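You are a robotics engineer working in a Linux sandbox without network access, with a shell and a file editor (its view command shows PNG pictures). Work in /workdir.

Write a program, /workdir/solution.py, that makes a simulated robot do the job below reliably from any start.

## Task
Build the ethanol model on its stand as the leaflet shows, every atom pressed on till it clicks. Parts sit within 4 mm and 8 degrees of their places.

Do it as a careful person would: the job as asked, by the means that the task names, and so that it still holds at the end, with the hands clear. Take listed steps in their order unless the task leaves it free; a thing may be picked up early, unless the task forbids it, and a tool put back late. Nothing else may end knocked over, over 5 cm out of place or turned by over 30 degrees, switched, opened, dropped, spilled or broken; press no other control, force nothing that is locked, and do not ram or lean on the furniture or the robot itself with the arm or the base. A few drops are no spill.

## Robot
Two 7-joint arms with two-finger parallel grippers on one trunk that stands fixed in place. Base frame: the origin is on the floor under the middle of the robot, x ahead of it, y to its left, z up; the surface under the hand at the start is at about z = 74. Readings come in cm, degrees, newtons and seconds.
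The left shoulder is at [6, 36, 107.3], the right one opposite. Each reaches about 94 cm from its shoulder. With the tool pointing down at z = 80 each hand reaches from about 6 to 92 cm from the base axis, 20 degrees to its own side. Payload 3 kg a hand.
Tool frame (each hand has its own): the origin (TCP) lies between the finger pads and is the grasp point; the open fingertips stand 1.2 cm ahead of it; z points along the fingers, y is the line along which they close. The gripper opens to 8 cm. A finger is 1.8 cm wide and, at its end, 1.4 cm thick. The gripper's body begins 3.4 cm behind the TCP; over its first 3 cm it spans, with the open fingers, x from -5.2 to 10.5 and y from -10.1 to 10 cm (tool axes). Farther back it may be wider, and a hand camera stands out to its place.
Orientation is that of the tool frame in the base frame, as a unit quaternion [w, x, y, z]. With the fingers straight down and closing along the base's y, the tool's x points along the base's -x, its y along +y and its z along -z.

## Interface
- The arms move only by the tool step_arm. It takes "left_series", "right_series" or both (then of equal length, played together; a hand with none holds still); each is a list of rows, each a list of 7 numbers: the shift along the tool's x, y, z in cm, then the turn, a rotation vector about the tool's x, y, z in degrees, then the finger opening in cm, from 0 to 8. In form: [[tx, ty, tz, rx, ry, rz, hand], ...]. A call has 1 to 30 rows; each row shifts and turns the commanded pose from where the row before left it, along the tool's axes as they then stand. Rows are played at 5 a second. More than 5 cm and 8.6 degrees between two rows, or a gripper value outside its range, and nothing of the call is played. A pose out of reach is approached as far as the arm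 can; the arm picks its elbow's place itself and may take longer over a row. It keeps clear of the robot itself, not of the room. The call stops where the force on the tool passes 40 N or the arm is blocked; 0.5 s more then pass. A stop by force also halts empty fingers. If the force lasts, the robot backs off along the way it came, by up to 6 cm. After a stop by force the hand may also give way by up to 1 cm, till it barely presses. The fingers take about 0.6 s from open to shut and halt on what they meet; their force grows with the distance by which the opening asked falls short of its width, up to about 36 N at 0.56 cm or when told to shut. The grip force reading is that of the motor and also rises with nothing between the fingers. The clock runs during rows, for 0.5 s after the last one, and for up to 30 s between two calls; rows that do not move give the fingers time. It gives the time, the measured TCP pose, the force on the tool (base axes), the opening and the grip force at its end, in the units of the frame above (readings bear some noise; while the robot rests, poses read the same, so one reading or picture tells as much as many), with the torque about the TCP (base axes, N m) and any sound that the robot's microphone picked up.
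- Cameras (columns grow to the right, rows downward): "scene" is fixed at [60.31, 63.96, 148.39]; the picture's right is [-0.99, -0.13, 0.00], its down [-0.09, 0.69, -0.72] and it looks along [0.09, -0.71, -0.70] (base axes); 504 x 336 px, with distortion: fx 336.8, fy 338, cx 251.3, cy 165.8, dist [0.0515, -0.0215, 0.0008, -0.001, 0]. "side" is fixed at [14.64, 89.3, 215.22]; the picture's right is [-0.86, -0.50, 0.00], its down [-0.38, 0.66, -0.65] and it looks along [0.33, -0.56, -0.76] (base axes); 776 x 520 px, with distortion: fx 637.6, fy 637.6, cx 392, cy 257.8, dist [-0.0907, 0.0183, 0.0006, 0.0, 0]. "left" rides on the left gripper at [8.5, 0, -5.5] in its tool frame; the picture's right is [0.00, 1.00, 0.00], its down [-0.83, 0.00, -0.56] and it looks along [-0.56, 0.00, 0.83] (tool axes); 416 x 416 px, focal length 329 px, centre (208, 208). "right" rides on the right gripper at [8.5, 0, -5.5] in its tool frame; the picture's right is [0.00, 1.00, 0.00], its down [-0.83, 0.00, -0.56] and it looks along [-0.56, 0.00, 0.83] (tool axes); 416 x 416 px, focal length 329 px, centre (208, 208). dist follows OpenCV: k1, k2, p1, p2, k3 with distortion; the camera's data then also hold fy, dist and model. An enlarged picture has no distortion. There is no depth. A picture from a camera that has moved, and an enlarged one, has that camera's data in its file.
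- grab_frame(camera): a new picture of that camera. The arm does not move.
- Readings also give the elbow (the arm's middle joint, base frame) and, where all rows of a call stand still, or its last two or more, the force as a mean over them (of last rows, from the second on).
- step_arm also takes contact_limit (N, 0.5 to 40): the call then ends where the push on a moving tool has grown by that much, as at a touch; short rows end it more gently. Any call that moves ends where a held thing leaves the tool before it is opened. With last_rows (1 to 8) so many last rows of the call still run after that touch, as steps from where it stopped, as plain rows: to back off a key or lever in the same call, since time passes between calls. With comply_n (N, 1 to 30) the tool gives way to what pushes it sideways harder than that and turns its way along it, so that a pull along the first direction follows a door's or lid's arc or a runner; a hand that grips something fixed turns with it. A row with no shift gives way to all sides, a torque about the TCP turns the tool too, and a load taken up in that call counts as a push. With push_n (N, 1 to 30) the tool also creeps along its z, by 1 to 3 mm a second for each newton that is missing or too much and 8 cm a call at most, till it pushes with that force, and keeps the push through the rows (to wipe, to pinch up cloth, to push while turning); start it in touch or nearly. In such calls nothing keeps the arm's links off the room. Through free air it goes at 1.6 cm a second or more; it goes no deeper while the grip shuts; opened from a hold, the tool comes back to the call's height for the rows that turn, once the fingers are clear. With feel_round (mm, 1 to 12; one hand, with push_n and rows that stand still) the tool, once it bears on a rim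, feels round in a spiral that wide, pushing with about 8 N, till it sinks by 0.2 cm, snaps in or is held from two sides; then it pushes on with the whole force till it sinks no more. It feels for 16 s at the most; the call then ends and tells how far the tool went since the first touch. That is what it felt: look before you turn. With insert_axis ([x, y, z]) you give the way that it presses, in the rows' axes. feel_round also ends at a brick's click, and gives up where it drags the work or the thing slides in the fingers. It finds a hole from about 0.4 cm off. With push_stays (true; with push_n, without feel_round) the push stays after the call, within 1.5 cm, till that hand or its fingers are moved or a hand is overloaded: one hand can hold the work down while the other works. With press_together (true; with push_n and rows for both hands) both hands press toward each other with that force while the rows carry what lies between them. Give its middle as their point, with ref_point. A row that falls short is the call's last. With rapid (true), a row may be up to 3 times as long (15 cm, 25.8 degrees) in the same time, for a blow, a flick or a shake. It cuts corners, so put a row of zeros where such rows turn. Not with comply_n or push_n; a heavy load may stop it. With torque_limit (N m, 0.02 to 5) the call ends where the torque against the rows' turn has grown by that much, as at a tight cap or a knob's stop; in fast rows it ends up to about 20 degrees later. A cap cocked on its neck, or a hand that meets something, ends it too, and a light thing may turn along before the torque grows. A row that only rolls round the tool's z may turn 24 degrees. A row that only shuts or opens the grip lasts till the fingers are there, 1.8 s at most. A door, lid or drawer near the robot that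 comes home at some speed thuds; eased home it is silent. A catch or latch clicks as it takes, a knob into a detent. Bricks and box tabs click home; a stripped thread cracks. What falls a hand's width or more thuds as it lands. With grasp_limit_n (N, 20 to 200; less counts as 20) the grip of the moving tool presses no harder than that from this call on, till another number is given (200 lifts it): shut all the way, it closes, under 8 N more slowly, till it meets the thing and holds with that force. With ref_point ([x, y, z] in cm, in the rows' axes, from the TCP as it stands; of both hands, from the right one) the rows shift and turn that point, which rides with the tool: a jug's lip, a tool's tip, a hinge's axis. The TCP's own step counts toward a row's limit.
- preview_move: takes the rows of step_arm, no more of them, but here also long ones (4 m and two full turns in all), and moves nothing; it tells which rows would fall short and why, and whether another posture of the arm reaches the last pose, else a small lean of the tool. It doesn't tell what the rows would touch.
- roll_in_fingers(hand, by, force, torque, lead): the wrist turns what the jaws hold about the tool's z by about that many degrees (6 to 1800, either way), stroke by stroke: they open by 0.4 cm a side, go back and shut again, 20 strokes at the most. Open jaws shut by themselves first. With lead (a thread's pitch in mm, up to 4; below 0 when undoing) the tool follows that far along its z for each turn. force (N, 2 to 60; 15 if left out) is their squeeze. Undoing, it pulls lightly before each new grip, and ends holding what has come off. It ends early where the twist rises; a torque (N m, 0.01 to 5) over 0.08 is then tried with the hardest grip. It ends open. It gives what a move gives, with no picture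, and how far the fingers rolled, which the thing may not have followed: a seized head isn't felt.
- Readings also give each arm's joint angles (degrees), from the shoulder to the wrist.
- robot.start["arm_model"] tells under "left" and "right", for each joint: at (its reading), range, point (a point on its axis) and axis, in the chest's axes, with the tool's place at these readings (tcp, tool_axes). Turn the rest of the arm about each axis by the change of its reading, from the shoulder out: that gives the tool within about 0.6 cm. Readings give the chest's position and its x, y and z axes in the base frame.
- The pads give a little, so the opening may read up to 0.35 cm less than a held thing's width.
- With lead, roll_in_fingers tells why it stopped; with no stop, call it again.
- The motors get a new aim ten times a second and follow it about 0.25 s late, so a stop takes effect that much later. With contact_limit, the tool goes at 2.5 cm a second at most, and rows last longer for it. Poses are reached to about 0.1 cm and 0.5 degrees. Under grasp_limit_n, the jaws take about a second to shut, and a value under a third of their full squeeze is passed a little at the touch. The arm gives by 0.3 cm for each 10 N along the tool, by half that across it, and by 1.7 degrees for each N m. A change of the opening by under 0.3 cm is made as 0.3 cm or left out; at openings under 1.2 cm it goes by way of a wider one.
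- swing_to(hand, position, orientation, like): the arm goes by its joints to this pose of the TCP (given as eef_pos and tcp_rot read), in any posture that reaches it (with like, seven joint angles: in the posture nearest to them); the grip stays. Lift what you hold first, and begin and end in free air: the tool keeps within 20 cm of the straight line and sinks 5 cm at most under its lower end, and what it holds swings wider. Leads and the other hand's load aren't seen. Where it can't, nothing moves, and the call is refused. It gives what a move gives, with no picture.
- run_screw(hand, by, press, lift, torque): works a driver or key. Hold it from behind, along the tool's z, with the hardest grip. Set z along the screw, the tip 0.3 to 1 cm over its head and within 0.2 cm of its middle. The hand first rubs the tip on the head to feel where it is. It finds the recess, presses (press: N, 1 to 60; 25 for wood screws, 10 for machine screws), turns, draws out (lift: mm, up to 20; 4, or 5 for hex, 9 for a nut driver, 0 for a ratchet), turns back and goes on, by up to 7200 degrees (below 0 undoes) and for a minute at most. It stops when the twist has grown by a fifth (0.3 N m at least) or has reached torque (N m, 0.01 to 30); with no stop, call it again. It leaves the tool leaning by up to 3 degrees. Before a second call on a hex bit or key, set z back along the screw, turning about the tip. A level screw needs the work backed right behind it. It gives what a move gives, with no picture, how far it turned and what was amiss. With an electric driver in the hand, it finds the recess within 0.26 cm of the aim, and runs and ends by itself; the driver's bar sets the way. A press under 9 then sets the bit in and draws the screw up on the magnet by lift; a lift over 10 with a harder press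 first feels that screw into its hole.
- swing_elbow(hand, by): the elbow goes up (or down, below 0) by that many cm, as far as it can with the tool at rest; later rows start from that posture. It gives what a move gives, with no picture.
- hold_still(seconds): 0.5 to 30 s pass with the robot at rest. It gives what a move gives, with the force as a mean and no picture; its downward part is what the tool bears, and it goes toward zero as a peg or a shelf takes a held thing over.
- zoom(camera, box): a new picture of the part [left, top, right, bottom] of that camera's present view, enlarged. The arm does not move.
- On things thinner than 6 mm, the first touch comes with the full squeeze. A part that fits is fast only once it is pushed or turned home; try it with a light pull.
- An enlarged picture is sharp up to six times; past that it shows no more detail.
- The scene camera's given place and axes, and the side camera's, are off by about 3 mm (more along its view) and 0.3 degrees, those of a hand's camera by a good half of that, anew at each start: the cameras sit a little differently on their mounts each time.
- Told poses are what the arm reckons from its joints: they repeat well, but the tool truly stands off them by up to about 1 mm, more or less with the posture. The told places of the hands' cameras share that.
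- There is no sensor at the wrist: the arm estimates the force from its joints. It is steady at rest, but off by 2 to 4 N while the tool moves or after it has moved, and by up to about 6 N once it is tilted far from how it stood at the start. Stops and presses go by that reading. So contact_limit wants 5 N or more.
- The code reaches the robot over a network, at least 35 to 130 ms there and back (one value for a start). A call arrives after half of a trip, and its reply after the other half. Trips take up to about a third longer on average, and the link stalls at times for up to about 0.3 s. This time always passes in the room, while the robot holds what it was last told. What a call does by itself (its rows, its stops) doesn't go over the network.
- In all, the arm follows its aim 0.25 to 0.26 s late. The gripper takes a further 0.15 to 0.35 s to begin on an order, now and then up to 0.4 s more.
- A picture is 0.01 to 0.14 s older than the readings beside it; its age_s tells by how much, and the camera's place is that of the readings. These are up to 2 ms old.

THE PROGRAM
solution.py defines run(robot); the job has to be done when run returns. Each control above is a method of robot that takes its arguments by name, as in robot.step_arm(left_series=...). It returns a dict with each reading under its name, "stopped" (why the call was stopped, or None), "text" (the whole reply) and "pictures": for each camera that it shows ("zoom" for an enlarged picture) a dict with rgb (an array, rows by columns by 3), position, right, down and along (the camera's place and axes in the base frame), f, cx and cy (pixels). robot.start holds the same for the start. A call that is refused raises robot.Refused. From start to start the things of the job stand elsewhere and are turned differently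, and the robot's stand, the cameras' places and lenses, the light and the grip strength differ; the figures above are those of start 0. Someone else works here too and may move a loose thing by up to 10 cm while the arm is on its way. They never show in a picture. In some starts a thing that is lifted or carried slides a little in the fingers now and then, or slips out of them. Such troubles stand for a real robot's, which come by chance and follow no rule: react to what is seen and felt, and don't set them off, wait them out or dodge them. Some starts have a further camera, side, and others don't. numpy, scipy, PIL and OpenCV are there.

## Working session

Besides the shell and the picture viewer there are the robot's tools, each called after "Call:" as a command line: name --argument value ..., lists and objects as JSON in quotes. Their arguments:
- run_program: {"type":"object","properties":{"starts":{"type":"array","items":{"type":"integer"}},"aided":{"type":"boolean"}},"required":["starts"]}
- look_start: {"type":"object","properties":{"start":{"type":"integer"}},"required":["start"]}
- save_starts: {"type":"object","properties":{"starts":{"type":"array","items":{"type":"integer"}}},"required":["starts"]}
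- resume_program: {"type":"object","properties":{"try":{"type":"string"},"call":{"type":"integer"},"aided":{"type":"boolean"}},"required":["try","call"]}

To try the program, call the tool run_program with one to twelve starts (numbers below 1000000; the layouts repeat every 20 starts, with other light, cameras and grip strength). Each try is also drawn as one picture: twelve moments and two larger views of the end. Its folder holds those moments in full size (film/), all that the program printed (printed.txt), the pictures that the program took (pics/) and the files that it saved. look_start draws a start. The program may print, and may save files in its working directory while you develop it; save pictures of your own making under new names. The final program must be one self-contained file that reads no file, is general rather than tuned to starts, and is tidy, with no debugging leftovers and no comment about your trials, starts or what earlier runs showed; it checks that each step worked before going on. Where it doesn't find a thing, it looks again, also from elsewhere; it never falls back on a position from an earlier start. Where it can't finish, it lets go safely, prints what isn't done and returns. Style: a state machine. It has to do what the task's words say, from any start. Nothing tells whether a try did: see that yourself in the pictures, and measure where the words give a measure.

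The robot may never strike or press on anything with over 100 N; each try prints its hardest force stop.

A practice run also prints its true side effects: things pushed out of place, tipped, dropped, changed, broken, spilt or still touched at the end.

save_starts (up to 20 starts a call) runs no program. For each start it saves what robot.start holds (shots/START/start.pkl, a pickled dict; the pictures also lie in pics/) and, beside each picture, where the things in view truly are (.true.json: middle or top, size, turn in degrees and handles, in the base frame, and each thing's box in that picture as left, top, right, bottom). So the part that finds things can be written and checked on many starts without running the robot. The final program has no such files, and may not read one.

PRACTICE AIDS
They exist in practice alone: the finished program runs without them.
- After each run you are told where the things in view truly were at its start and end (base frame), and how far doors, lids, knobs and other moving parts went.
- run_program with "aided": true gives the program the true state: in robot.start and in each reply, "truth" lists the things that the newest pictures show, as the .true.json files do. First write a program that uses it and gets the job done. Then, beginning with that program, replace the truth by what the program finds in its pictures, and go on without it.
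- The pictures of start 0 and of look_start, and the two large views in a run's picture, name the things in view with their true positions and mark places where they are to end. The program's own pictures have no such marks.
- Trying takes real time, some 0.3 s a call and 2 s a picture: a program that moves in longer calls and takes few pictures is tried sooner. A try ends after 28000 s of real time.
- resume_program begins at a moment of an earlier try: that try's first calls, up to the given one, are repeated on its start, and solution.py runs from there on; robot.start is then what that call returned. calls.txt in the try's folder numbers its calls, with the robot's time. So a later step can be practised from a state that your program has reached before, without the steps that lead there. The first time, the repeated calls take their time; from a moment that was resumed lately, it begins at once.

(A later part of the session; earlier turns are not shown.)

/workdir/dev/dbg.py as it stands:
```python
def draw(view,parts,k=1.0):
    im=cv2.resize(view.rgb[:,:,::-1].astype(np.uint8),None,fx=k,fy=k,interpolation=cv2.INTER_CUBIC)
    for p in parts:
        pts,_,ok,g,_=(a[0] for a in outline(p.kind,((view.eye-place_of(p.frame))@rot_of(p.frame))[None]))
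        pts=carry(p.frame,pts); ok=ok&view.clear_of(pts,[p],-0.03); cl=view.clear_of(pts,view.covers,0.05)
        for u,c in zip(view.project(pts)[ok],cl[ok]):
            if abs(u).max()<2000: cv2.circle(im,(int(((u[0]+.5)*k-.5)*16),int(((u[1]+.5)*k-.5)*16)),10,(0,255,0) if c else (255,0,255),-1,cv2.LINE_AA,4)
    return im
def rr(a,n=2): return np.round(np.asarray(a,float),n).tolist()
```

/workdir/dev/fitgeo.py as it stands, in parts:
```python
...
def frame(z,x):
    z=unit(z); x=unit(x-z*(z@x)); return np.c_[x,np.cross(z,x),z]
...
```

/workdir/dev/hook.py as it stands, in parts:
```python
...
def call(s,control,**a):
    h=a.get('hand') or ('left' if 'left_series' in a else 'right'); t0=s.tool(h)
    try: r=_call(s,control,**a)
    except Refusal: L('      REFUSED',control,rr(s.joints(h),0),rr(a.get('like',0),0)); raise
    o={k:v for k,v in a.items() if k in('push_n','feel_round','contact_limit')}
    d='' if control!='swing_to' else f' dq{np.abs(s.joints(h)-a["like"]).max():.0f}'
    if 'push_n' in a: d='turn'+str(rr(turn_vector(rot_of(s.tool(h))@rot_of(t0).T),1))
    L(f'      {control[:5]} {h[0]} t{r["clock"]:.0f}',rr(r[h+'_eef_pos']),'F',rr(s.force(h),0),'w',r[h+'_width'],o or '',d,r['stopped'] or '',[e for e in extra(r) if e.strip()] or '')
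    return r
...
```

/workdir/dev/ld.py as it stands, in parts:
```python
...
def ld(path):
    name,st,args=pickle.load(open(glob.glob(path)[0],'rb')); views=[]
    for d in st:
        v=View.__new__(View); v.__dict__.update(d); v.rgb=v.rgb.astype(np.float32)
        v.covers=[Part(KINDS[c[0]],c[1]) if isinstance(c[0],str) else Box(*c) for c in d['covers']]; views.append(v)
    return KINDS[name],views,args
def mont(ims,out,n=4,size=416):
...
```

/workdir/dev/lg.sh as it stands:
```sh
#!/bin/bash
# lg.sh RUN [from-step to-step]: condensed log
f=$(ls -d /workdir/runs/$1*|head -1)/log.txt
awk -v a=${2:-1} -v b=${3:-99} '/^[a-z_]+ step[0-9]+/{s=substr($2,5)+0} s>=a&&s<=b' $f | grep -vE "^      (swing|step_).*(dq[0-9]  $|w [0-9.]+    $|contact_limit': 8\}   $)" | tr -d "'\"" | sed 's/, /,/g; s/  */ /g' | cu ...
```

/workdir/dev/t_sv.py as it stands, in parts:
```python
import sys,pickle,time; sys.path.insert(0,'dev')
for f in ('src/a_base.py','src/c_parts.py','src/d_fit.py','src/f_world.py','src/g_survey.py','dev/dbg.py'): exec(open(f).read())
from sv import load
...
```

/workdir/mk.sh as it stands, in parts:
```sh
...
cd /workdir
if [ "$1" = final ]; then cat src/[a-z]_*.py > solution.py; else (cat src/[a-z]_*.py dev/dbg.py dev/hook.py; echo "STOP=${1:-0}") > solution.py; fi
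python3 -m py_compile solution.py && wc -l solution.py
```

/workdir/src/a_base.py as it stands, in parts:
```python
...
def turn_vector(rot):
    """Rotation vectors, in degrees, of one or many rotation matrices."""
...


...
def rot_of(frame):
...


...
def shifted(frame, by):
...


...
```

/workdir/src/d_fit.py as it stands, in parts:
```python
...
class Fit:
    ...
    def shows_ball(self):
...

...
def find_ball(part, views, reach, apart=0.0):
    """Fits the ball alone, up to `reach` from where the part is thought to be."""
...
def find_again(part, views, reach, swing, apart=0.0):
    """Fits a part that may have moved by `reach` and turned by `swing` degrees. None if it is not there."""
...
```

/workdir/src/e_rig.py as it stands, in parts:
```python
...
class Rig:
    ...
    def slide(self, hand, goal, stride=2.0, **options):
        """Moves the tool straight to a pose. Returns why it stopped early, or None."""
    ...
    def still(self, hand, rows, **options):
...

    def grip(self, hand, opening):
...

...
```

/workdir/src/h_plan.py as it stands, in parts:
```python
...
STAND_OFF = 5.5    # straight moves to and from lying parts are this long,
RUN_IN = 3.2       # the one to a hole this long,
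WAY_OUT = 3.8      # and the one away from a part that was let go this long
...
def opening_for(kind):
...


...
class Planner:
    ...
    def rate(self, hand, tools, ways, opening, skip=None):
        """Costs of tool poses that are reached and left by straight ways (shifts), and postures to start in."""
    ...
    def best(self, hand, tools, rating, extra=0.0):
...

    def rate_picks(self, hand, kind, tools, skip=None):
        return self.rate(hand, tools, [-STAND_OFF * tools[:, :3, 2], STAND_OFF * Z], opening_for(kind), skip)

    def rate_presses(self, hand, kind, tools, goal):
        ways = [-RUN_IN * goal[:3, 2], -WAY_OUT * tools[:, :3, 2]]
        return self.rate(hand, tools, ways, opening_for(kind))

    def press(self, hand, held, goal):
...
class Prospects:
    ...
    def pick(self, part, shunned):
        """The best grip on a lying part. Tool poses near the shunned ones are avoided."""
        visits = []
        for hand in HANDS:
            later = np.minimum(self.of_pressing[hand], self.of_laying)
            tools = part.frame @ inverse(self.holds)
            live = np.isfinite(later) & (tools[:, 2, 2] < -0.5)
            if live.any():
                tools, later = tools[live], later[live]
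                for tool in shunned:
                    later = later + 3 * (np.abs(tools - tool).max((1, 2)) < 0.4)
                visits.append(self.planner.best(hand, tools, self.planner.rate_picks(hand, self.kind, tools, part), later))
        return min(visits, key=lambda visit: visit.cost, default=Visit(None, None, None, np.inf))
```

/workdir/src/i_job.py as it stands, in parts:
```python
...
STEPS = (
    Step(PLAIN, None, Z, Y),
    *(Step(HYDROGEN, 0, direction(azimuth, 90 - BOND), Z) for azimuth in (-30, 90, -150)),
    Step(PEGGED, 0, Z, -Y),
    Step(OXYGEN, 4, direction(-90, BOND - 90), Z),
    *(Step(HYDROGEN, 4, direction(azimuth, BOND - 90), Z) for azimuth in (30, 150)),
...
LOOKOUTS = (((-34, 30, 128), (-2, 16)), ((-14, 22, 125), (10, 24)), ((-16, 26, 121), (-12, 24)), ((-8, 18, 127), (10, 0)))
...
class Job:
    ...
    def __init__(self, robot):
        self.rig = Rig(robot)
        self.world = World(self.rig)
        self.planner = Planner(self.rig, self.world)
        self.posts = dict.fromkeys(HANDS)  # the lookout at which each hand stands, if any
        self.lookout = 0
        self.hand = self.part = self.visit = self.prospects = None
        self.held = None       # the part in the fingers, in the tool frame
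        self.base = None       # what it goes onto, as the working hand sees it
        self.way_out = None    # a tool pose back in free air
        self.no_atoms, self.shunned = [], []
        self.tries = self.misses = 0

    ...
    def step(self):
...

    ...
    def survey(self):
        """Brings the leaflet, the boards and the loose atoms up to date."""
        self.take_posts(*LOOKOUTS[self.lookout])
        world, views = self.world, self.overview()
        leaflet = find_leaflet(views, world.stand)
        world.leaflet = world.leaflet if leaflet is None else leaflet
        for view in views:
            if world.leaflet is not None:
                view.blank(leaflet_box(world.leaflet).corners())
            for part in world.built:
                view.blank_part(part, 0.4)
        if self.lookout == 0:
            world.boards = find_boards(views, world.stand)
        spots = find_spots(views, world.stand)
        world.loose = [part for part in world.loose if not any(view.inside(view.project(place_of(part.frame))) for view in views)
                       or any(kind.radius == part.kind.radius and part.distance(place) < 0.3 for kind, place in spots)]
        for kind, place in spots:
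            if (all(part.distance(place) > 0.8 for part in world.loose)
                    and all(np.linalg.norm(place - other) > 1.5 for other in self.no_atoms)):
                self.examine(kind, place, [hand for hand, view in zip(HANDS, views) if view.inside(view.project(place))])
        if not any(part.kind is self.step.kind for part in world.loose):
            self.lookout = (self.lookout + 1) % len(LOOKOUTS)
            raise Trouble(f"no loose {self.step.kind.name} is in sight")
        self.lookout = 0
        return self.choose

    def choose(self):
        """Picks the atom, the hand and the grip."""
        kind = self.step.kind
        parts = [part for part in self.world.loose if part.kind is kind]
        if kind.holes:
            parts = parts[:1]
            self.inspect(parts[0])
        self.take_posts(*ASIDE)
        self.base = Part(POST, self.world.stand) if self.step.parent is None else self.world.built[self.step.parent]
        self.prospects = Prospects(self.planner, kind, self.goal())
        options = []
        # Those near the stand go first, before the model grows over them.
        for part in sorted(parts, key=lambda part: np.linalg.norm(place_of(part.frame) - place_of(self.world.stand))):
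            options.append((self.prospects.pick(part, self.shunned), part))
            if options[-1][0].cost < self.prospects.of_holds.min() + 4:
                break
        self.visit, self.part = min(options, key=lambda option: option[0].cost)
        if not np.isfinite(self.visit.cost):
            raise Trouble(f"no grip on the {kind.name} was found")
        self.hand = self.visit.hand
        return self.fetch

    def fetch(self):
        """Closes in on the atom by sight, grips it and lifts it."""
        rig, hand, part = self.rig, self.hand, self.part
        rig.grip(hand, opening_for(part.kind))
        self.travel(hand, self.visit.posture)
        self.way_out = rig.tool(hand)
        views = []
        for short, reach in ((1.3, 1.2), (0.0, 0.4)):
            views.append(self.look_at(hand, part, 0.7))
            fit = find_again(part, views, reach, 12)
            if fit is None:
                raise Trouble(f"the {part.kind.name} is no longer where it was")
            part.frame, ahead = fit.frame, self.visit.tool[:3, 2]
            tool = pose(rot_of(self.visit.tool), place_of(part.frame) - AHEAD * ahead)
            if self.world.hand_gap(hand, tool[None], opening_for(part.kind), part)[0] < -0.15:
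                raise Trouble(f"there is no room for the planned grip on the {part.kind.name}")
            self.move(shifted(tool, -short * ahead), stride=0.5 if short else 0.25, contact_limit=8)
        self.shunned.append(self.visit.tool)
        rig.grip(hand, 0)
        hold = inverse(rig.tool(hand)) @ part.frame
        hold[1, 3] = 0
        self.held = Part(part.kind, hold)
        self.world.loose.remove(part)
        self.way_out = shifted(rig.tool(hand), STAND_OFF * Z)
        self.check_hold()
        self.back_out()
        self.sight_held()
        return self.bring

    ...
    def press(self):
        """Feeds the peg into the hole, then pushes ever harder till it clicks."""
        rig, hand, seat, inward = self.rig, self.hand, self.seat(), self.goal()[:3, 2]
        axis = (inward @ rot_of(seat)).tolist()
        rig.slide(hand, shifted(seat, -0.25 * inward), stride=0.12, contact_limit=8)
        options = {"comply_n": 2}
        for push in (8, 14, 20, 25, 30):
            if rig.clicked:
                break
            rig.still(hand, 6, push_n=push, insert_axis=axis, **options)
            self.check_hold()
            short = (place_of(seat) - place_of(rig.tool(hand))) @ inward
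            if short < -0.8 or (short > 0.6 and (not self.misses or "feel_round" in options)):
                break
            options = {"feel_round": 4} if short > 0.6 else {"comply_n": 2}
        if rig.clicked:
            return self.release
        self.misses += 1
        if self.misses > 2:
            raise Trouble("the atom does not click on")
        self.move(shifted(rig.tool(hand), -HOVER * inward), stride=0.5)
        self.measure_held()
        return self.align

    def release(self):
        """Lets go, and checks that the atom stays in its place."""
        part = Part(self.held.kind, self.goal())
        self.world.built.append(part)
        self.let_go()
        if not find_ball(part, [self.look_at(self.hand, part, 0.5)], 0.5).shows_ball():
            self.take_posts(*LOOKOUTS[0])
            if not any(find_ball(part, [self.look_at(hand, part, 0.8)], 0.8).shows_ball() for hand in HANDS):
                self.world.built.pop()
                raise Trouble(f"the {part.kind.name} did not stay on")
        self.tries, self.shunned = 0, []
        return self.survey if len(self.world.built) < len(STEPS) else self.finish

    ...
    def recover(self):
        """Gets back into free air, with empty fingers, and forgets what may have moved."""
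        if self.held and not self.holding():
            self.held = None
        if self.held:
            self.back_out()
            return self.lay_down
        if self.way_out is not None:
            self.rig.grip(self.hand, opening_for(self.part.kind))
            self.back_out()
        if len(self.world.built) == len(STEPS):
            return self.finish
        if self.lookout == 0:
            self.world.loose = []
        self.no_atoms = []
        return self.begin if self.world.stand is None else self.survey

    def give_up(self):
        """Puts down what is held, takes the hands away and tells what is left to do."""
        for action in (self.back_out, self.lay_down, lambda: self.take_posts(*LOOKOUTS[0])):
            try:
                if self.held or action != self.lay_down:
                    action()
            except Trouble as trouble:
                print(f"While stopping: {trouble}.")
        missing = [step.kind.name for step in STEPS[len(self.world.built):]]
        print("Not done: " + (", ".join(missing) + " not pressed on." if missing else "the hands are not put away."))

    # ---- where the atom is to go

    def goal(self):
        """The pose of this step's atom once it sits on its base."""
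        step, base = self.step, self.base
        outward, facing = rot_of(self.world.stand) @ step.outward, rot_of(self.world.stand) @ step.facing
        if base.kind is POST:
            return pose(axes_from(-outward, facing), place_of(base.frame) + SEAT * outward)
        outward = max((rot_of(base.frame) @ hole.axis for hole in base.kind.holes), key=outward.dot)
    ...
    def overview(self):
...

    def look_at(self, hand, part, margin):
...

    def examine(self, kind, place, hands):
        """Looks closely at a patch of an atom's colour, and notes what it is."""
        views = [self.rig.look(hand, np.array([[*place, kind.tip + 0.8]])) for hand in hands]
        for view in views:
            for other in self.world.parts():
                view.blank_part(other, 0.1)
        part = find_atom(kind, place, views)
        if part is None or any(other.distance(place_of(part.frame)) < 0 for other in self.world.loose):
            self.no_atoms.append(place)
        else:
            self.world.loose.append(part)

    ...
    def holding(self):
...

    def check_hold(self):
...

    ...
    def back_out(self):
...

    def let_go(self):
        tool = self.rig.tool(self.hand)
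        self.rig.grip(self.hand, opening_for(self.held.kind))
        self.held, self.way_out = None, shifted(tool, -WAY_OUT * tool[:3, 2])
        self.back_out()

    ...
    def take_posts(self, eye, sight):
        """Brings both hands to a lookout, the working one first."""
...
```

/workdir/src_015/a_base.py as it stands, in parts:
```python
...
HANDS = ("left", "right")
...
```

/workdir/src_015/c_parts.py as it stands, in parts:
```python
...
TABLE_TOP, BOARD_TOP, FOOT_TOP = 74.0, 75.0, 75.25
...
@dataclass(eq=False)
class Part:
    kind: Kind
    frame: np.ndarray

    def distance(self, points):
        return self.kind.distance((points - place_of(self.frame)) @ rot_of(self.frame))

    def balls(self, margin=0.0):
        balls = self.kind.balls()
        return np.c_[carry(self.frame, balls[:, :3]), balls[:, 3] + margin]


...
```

```bash
cd /workdir && cat > dev/sh.py <<'E'
# sh.py RUN/N ... : montage of refits
exec(open('/workdir/dev/ld.py').read())
ims=[]
for f in sys.argv[1:]:
    run,n=f.split('/'); path=glob.glob(f'/workdir/runs/{run}/f{int(n):03d}_*.pkl')[0]
    if 'again' not in path:
        im=cv2.imread(path[:-3]+'jpg'); ims+=[im[:,i:i+416] for i in range(0,im.shape[1],416)]; continue
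    kind,views,(frame,a,k)=ld(path)
    _f=fit_part; last=[]
    def fit_part(*a,_f=_f,**k): r=_f(*a,**k); last.append(r); return r
    r=find_again(Part(kind,frame),views,*a,**k); fit_part=_f
    print(f,r is not None,[(x.matched.astype(int).tolist(),x.seen.astype(int).tolist(),rr(turn_vector(rot_of(frame).T@rot_of(x.frame)),0)) for x in last])
    v=views[-1]; v.rgb=255*(v.rgb/255)**.7; ims.append(draw(v,[Part(kind,(r or last[-1]).frame)]))
mont(ims,'/tmp/m.png',min(4,len(ims)),380)
E
python3 dev/sh.py 015_start20/93 015_start20/94 015_start34/57 015_start34/58 015_start37/45 015_start37/46 015_start28/83 015_start28/84;  W=150 dev/lg.sh 015_start20 9 9 | sed -n '/^fetch/,/^survey/p' | head -16
```

```text
015_start20/93 True [([90, 0, 0], [91, 0, 0], [0.0, 0.0, 0.0]), ([88, 11, 0], [91, 11, 0], [-1.0, -1.0, 0.0]), ([88, 11, 0], [91, 11, 0], [-0.0, -1.0, 0.0])]
015_start20/94 True [([85, 0, 0], [91, 0, 0], [0.0, 0.0, 0.0]), ([86, 2, 0], [92, 6, 0], [17.0, -17.0, 0.0]), ([87, 12, 0], [91, 12, 0], [0.0, -0.0, 0.0])]
015_start34/57 True [([87, 0, 0], [94, 0, 0], [0.0, 0.0, 0.0]), ([83, 4, 30], [94, 4, 30], [1.0, 0.0, -1.0]), ([83, 4, 30], [94, 4, 30], [1.0, 0.0, -1.0])]
015_start34/58 True [([85, 0, 0], [88, 0, 0], [0.0, 0.0, 0.0]), ([86, 0, 7], [88, 0, 30], [24.0, 13.0, -3.0]), ([85, 4, 30], [88, 4, 30], [0.0, 0.0, -0.0])]
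015_start37/45 True [([76, 0, 0], [82, 0, 0], [0.0, 0.0, 0.0]), ([76, 0, 3], [82, 0, 30], [20.0, 7.0, 10.0]), ([77, 0, 30], [83, 0, 30], [-0.0, 0.0, -0.0])]
015_start37/46 True [([80, 0, 0], [84, 0, 0], [0.0, 0.0, 0.0]), ([80, 1, 30], [84, 2, 30], [7.0, 0.0, -3.0]), ([79, 0, 30], [84, 0, 30], [-0.0, 0.0, -0.0])]
015_start28/83 True [([78, 0, 0], [78, 0, 0], [0.0, 0.0, 0.0]), ([78, 64, 0], [78, 64, 0], [0.0, 0.0, 0.0]), ([78, 64, 0], [78, 64, 0], [0.0, 0.0, 0.0])]
015_start28/84 True [([74, 0, 0], [77, 0, 0], [0.0, 0.0, 0.0]), ([73, 64, 0], [77, 64, 0], [-1.0, -6.0, 0.0]), ([73, 64, 0], [77, 64, 0], [-1.0, -5.0, -0.0])]
fetch step9 t646 real1174
 again#91 hyd ([71.28,30.93,76.26],d,[0.3,0.37,-0.18],turn,[0.1,0.6,0.0]) [120,63,0]/[120,64,0]
 again#92 hyd ([71.25,30.99,76.5],d,[-0.03,0.06,0.24],turn,[-0.4,-2.1,0.0]) [240,113,0]/[240,126,0]
 again#93 hyd ([71.28,30.91,81.82],d,[0.06,-0.11,-0.19],turn,[-0.6,-1.2,0.0]) [88,11,0]/[91,11,0]
 held pos[-0.24,-0.01,0.49] pitch-107.1 slant29.1 roll56.2
bring step9 t666 real1197
 visit inf [0.0,0.0,0.0,0.0,0.0,0.0,0.0]
lay_down step9 t666 real1197
 again#94 hyd ([59.62,6.06,80.89],d,[-0.03,0.01,0.01],turn,[17.3,-16.8,0.0]) [86,2,0]/[92,6,0]
 held pos[-0.24,-0.04,0.47] pitch-83.2 slant43.8 roll83.8
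 step_ l t679 [59.75,6.12,75.87] F [2.0,0.0,-1.0] w 2.64 {contact_limit: 5} 
 visit 8.5 [34.0,34.0,-3.0,111.0,-28.0,38.0,-64.0]
survey step9 t682 real1220
fetch step9 t700 real1253
 again#96 hyd ([59.75,5.42,75.34],d,[0.17,0.29,-0.06],turn,[0.1,-1.2,-0.0]) [98,56,0]/[105,64,0]
 again#97 hyd ([59.75,5.42,75.36],d,[-0.0,-0.0,0.02],turn,[-0.1,3.8,-0.0]) [192,115,0]/[209,128,0]
```

View /tmp/m.png

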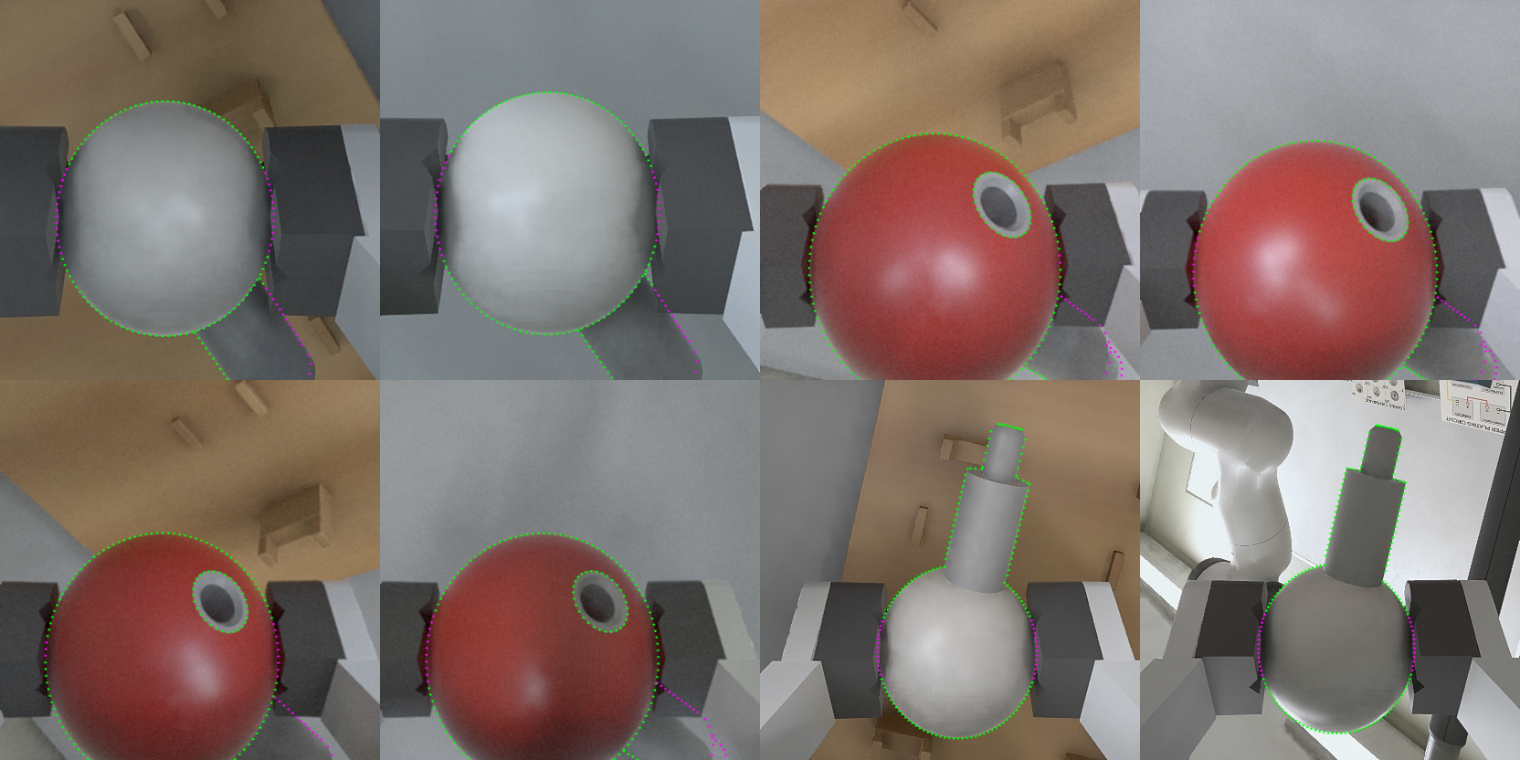

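```bash
cd /workdir && python3 - <<'E'
p='src/c_parts.py'; s=open(p).read()
s=s.replace('''class Part:
    kind: Kind
    frame: np.ndarray

''','''class Part:
    kind: Kind
    frame: np.ndarray
    in_hole: bool = False  # it hangs in a hole without having clicked

    def way_up(self):
        """The direction in which it comes free."""
        return -self.frame[:3, 2] if self.in_hole else Z

''')
open(p,'w').write(s)

p='src/h_plan.py'; s=open(p).read()
s=s.replace('''    def rate_picks(self, hand, kind, tools, skip=None):
        return self.rate(hand, tools, [-STAND_OFF * tools[:, :3, 2], STAND_OFF * Z], opening_for(kind), skip)

    def rate_presses(self, hand, kind, tools, goal):
        ways = [-RUN_IN * goal[:3, 2], -WAY_OUT * tools[:, :3, 2]]
        return self.rate(hand, tools, ways, opening_for(kind))
''','''    def rate_picks(self, hand, kind, tools, skip, up=Z):
        return self.rate(hand, tools, [-STAND_OFF * tools[:, :3, 2], STAND_OFF * up], opening_for(kind), skip)

    def rate_presses(self, hand, kind, tools, goal):
        ways = [-RUN_IN * goal[:3, 2], -WAY_OUT * tools[:, :3, 2]]
        return self.rate(hand, tools, ways, opening_for(kind), next((p for p in self.world.loose if p.in_hole), None))
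''')
s=s.replace('''                visits.append(self.planner.best(hand, tools, self.planner.rate_picks(hand, self.kind, tools, part), later))
''','''                rating = self.planner.rate_picks(hand, self.kind, tools, part, part.way_up())
                visits.append(self.planner.best(hand, tools, rating, later))
''')
open(p,'w').write(s)

p='src/i_job.py'; s=open(p).read()
s=s.replace('''        world, views = self.world, self.overview()
        leaflet''','''        if self.slipped and self.find_in_hole():
            return self.choose
        world, views = self.world, self.overview()
        leaflet''')
s=s.replace('''        parts = [part for part in self.world.loose if part.kind is kind]
        if kind.holes:
''','''        parts = [part for part in self.world.loose if part.kind is kind]
        parts = [part for part in parts if part.in_hole] or parts
        if kind.holes:
''')
s=s.replace('''        self.way_out = shifted(rig.tool(hand), STAND_OFF * Z)
        self.check_hold()
''','''        self.way_out, self.slipped = shifted(rig.tool(hand), STAND_OFF * part.way_up()), part.in_hole
        self.check_hold()
''')
s=s.replace('''            if rig.clicked:
                break
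            rig.still(hand, 6, push_n=push, insert_axis=axis, **options)
            self.check_hold()
''','''            if rig.clicked:
                break
            self.check_hold()
            rig.still(hand, 6, push_n=push, insert_axis=axis, **options)
''')
s=s.replace('''        if self.held and not self.holding():
            self.held = None
''','''        if self.held and not self.holding():
            self.held, self.slipped = None, True
''')
s=s.replace("        self.tries, self.shunned = 0, []\n","        self.tries, self.shunned, self.slipped = 0, [], False\n")
s=s.replace('''        self.no_atoms, self.shunned = [], []
''','''        self.slipped = False   # whether this step's atom got away from the fingers
        self.no_atoms, self.shunned = [], []
''')
s=s.replace('''    def examine(self''','''    def find_in_hole(self):
        """Looks whether an atom that got away has stayed in the hole, and notes it if so."""
        self.world.loose = [part for part in self.world.loose if not part.in_hole]
        part = Part(self.step.kind, shifted(self.goal(), -0.4 * self.goal()[:3, 2]), in_hole=True)
        for hand in HANDS:
            fit = find_ball(part, [self.look_at(hand, part, 1.0)], 0.7)
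            if fit.shows_ball():
                self.world.loose.append(part)
                return True
        return False

    def examine(self''')
a=s.index("    def give_up"); b=s.index("    # ---- where the atom is to go")
s=s[:a]+'''    def give_up(self):
        """Puts down what is held, takes the hands away and tells what is left to do."""
        for action in (self.back_out, self.lay_down, self.lay_down, self.lower_and_let_go):
            if self.held and self.holding():
                with suppress(Trouble):
                    action()
        self.held = None
        with suppress(Trouble):
            self.free_hand()
            self.take_posts(*LOOKOUTS[0])
        missing = [step.kind.name for step in STEPS[len(self.world.built):]]
        print("Not done: " + (", ".join(missing) + " not pressed on." if missing else "the hands are not put away."))

'''+s[b:]
s=s.replace('''        if self.way_out is not None:
            self.rig.grip(self.hand, opening_for(self.part.kind))
            self.back_out()
        if len(self.world.built) == len(STEPS):''','''        self.free_hand()
        if len(self.world.built) == len(STEPS):''')
s=s.replace('''    def let_go(self):''','''    def free_hand(self):
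        if self.way_out is not None:
            self.rig.grip(self.hand, opening_for(self.part.kind))
            self.back_out()

    def lower_and_let_go(self):
        tool = self.rig.tool(self.hand)
        self.rig.slide(self.hand, shifted(tool, (TABLE_TOP - tool[2, 3]) * Z), contact_limit=6)
        self.let_go()

    def let_go(self):''')
open(p,'w').write(s)
p='dev/hook.py'; s=open(p).read()
s=s.replace("'w',r[h+'_width'],o or ''","'w',r[h+'_width'],'g',round(r[h+'_finger_force']),o or ''")
open(p,'w').write(s)
p='dev/lg.sh'; s=open(p).read()
s=s.replace("w [0-9.]+    $","g [0-9.]+    $")
open(p,'w').write(s)
E
./mk.sh 0
```

```text
1750 solution.py
```

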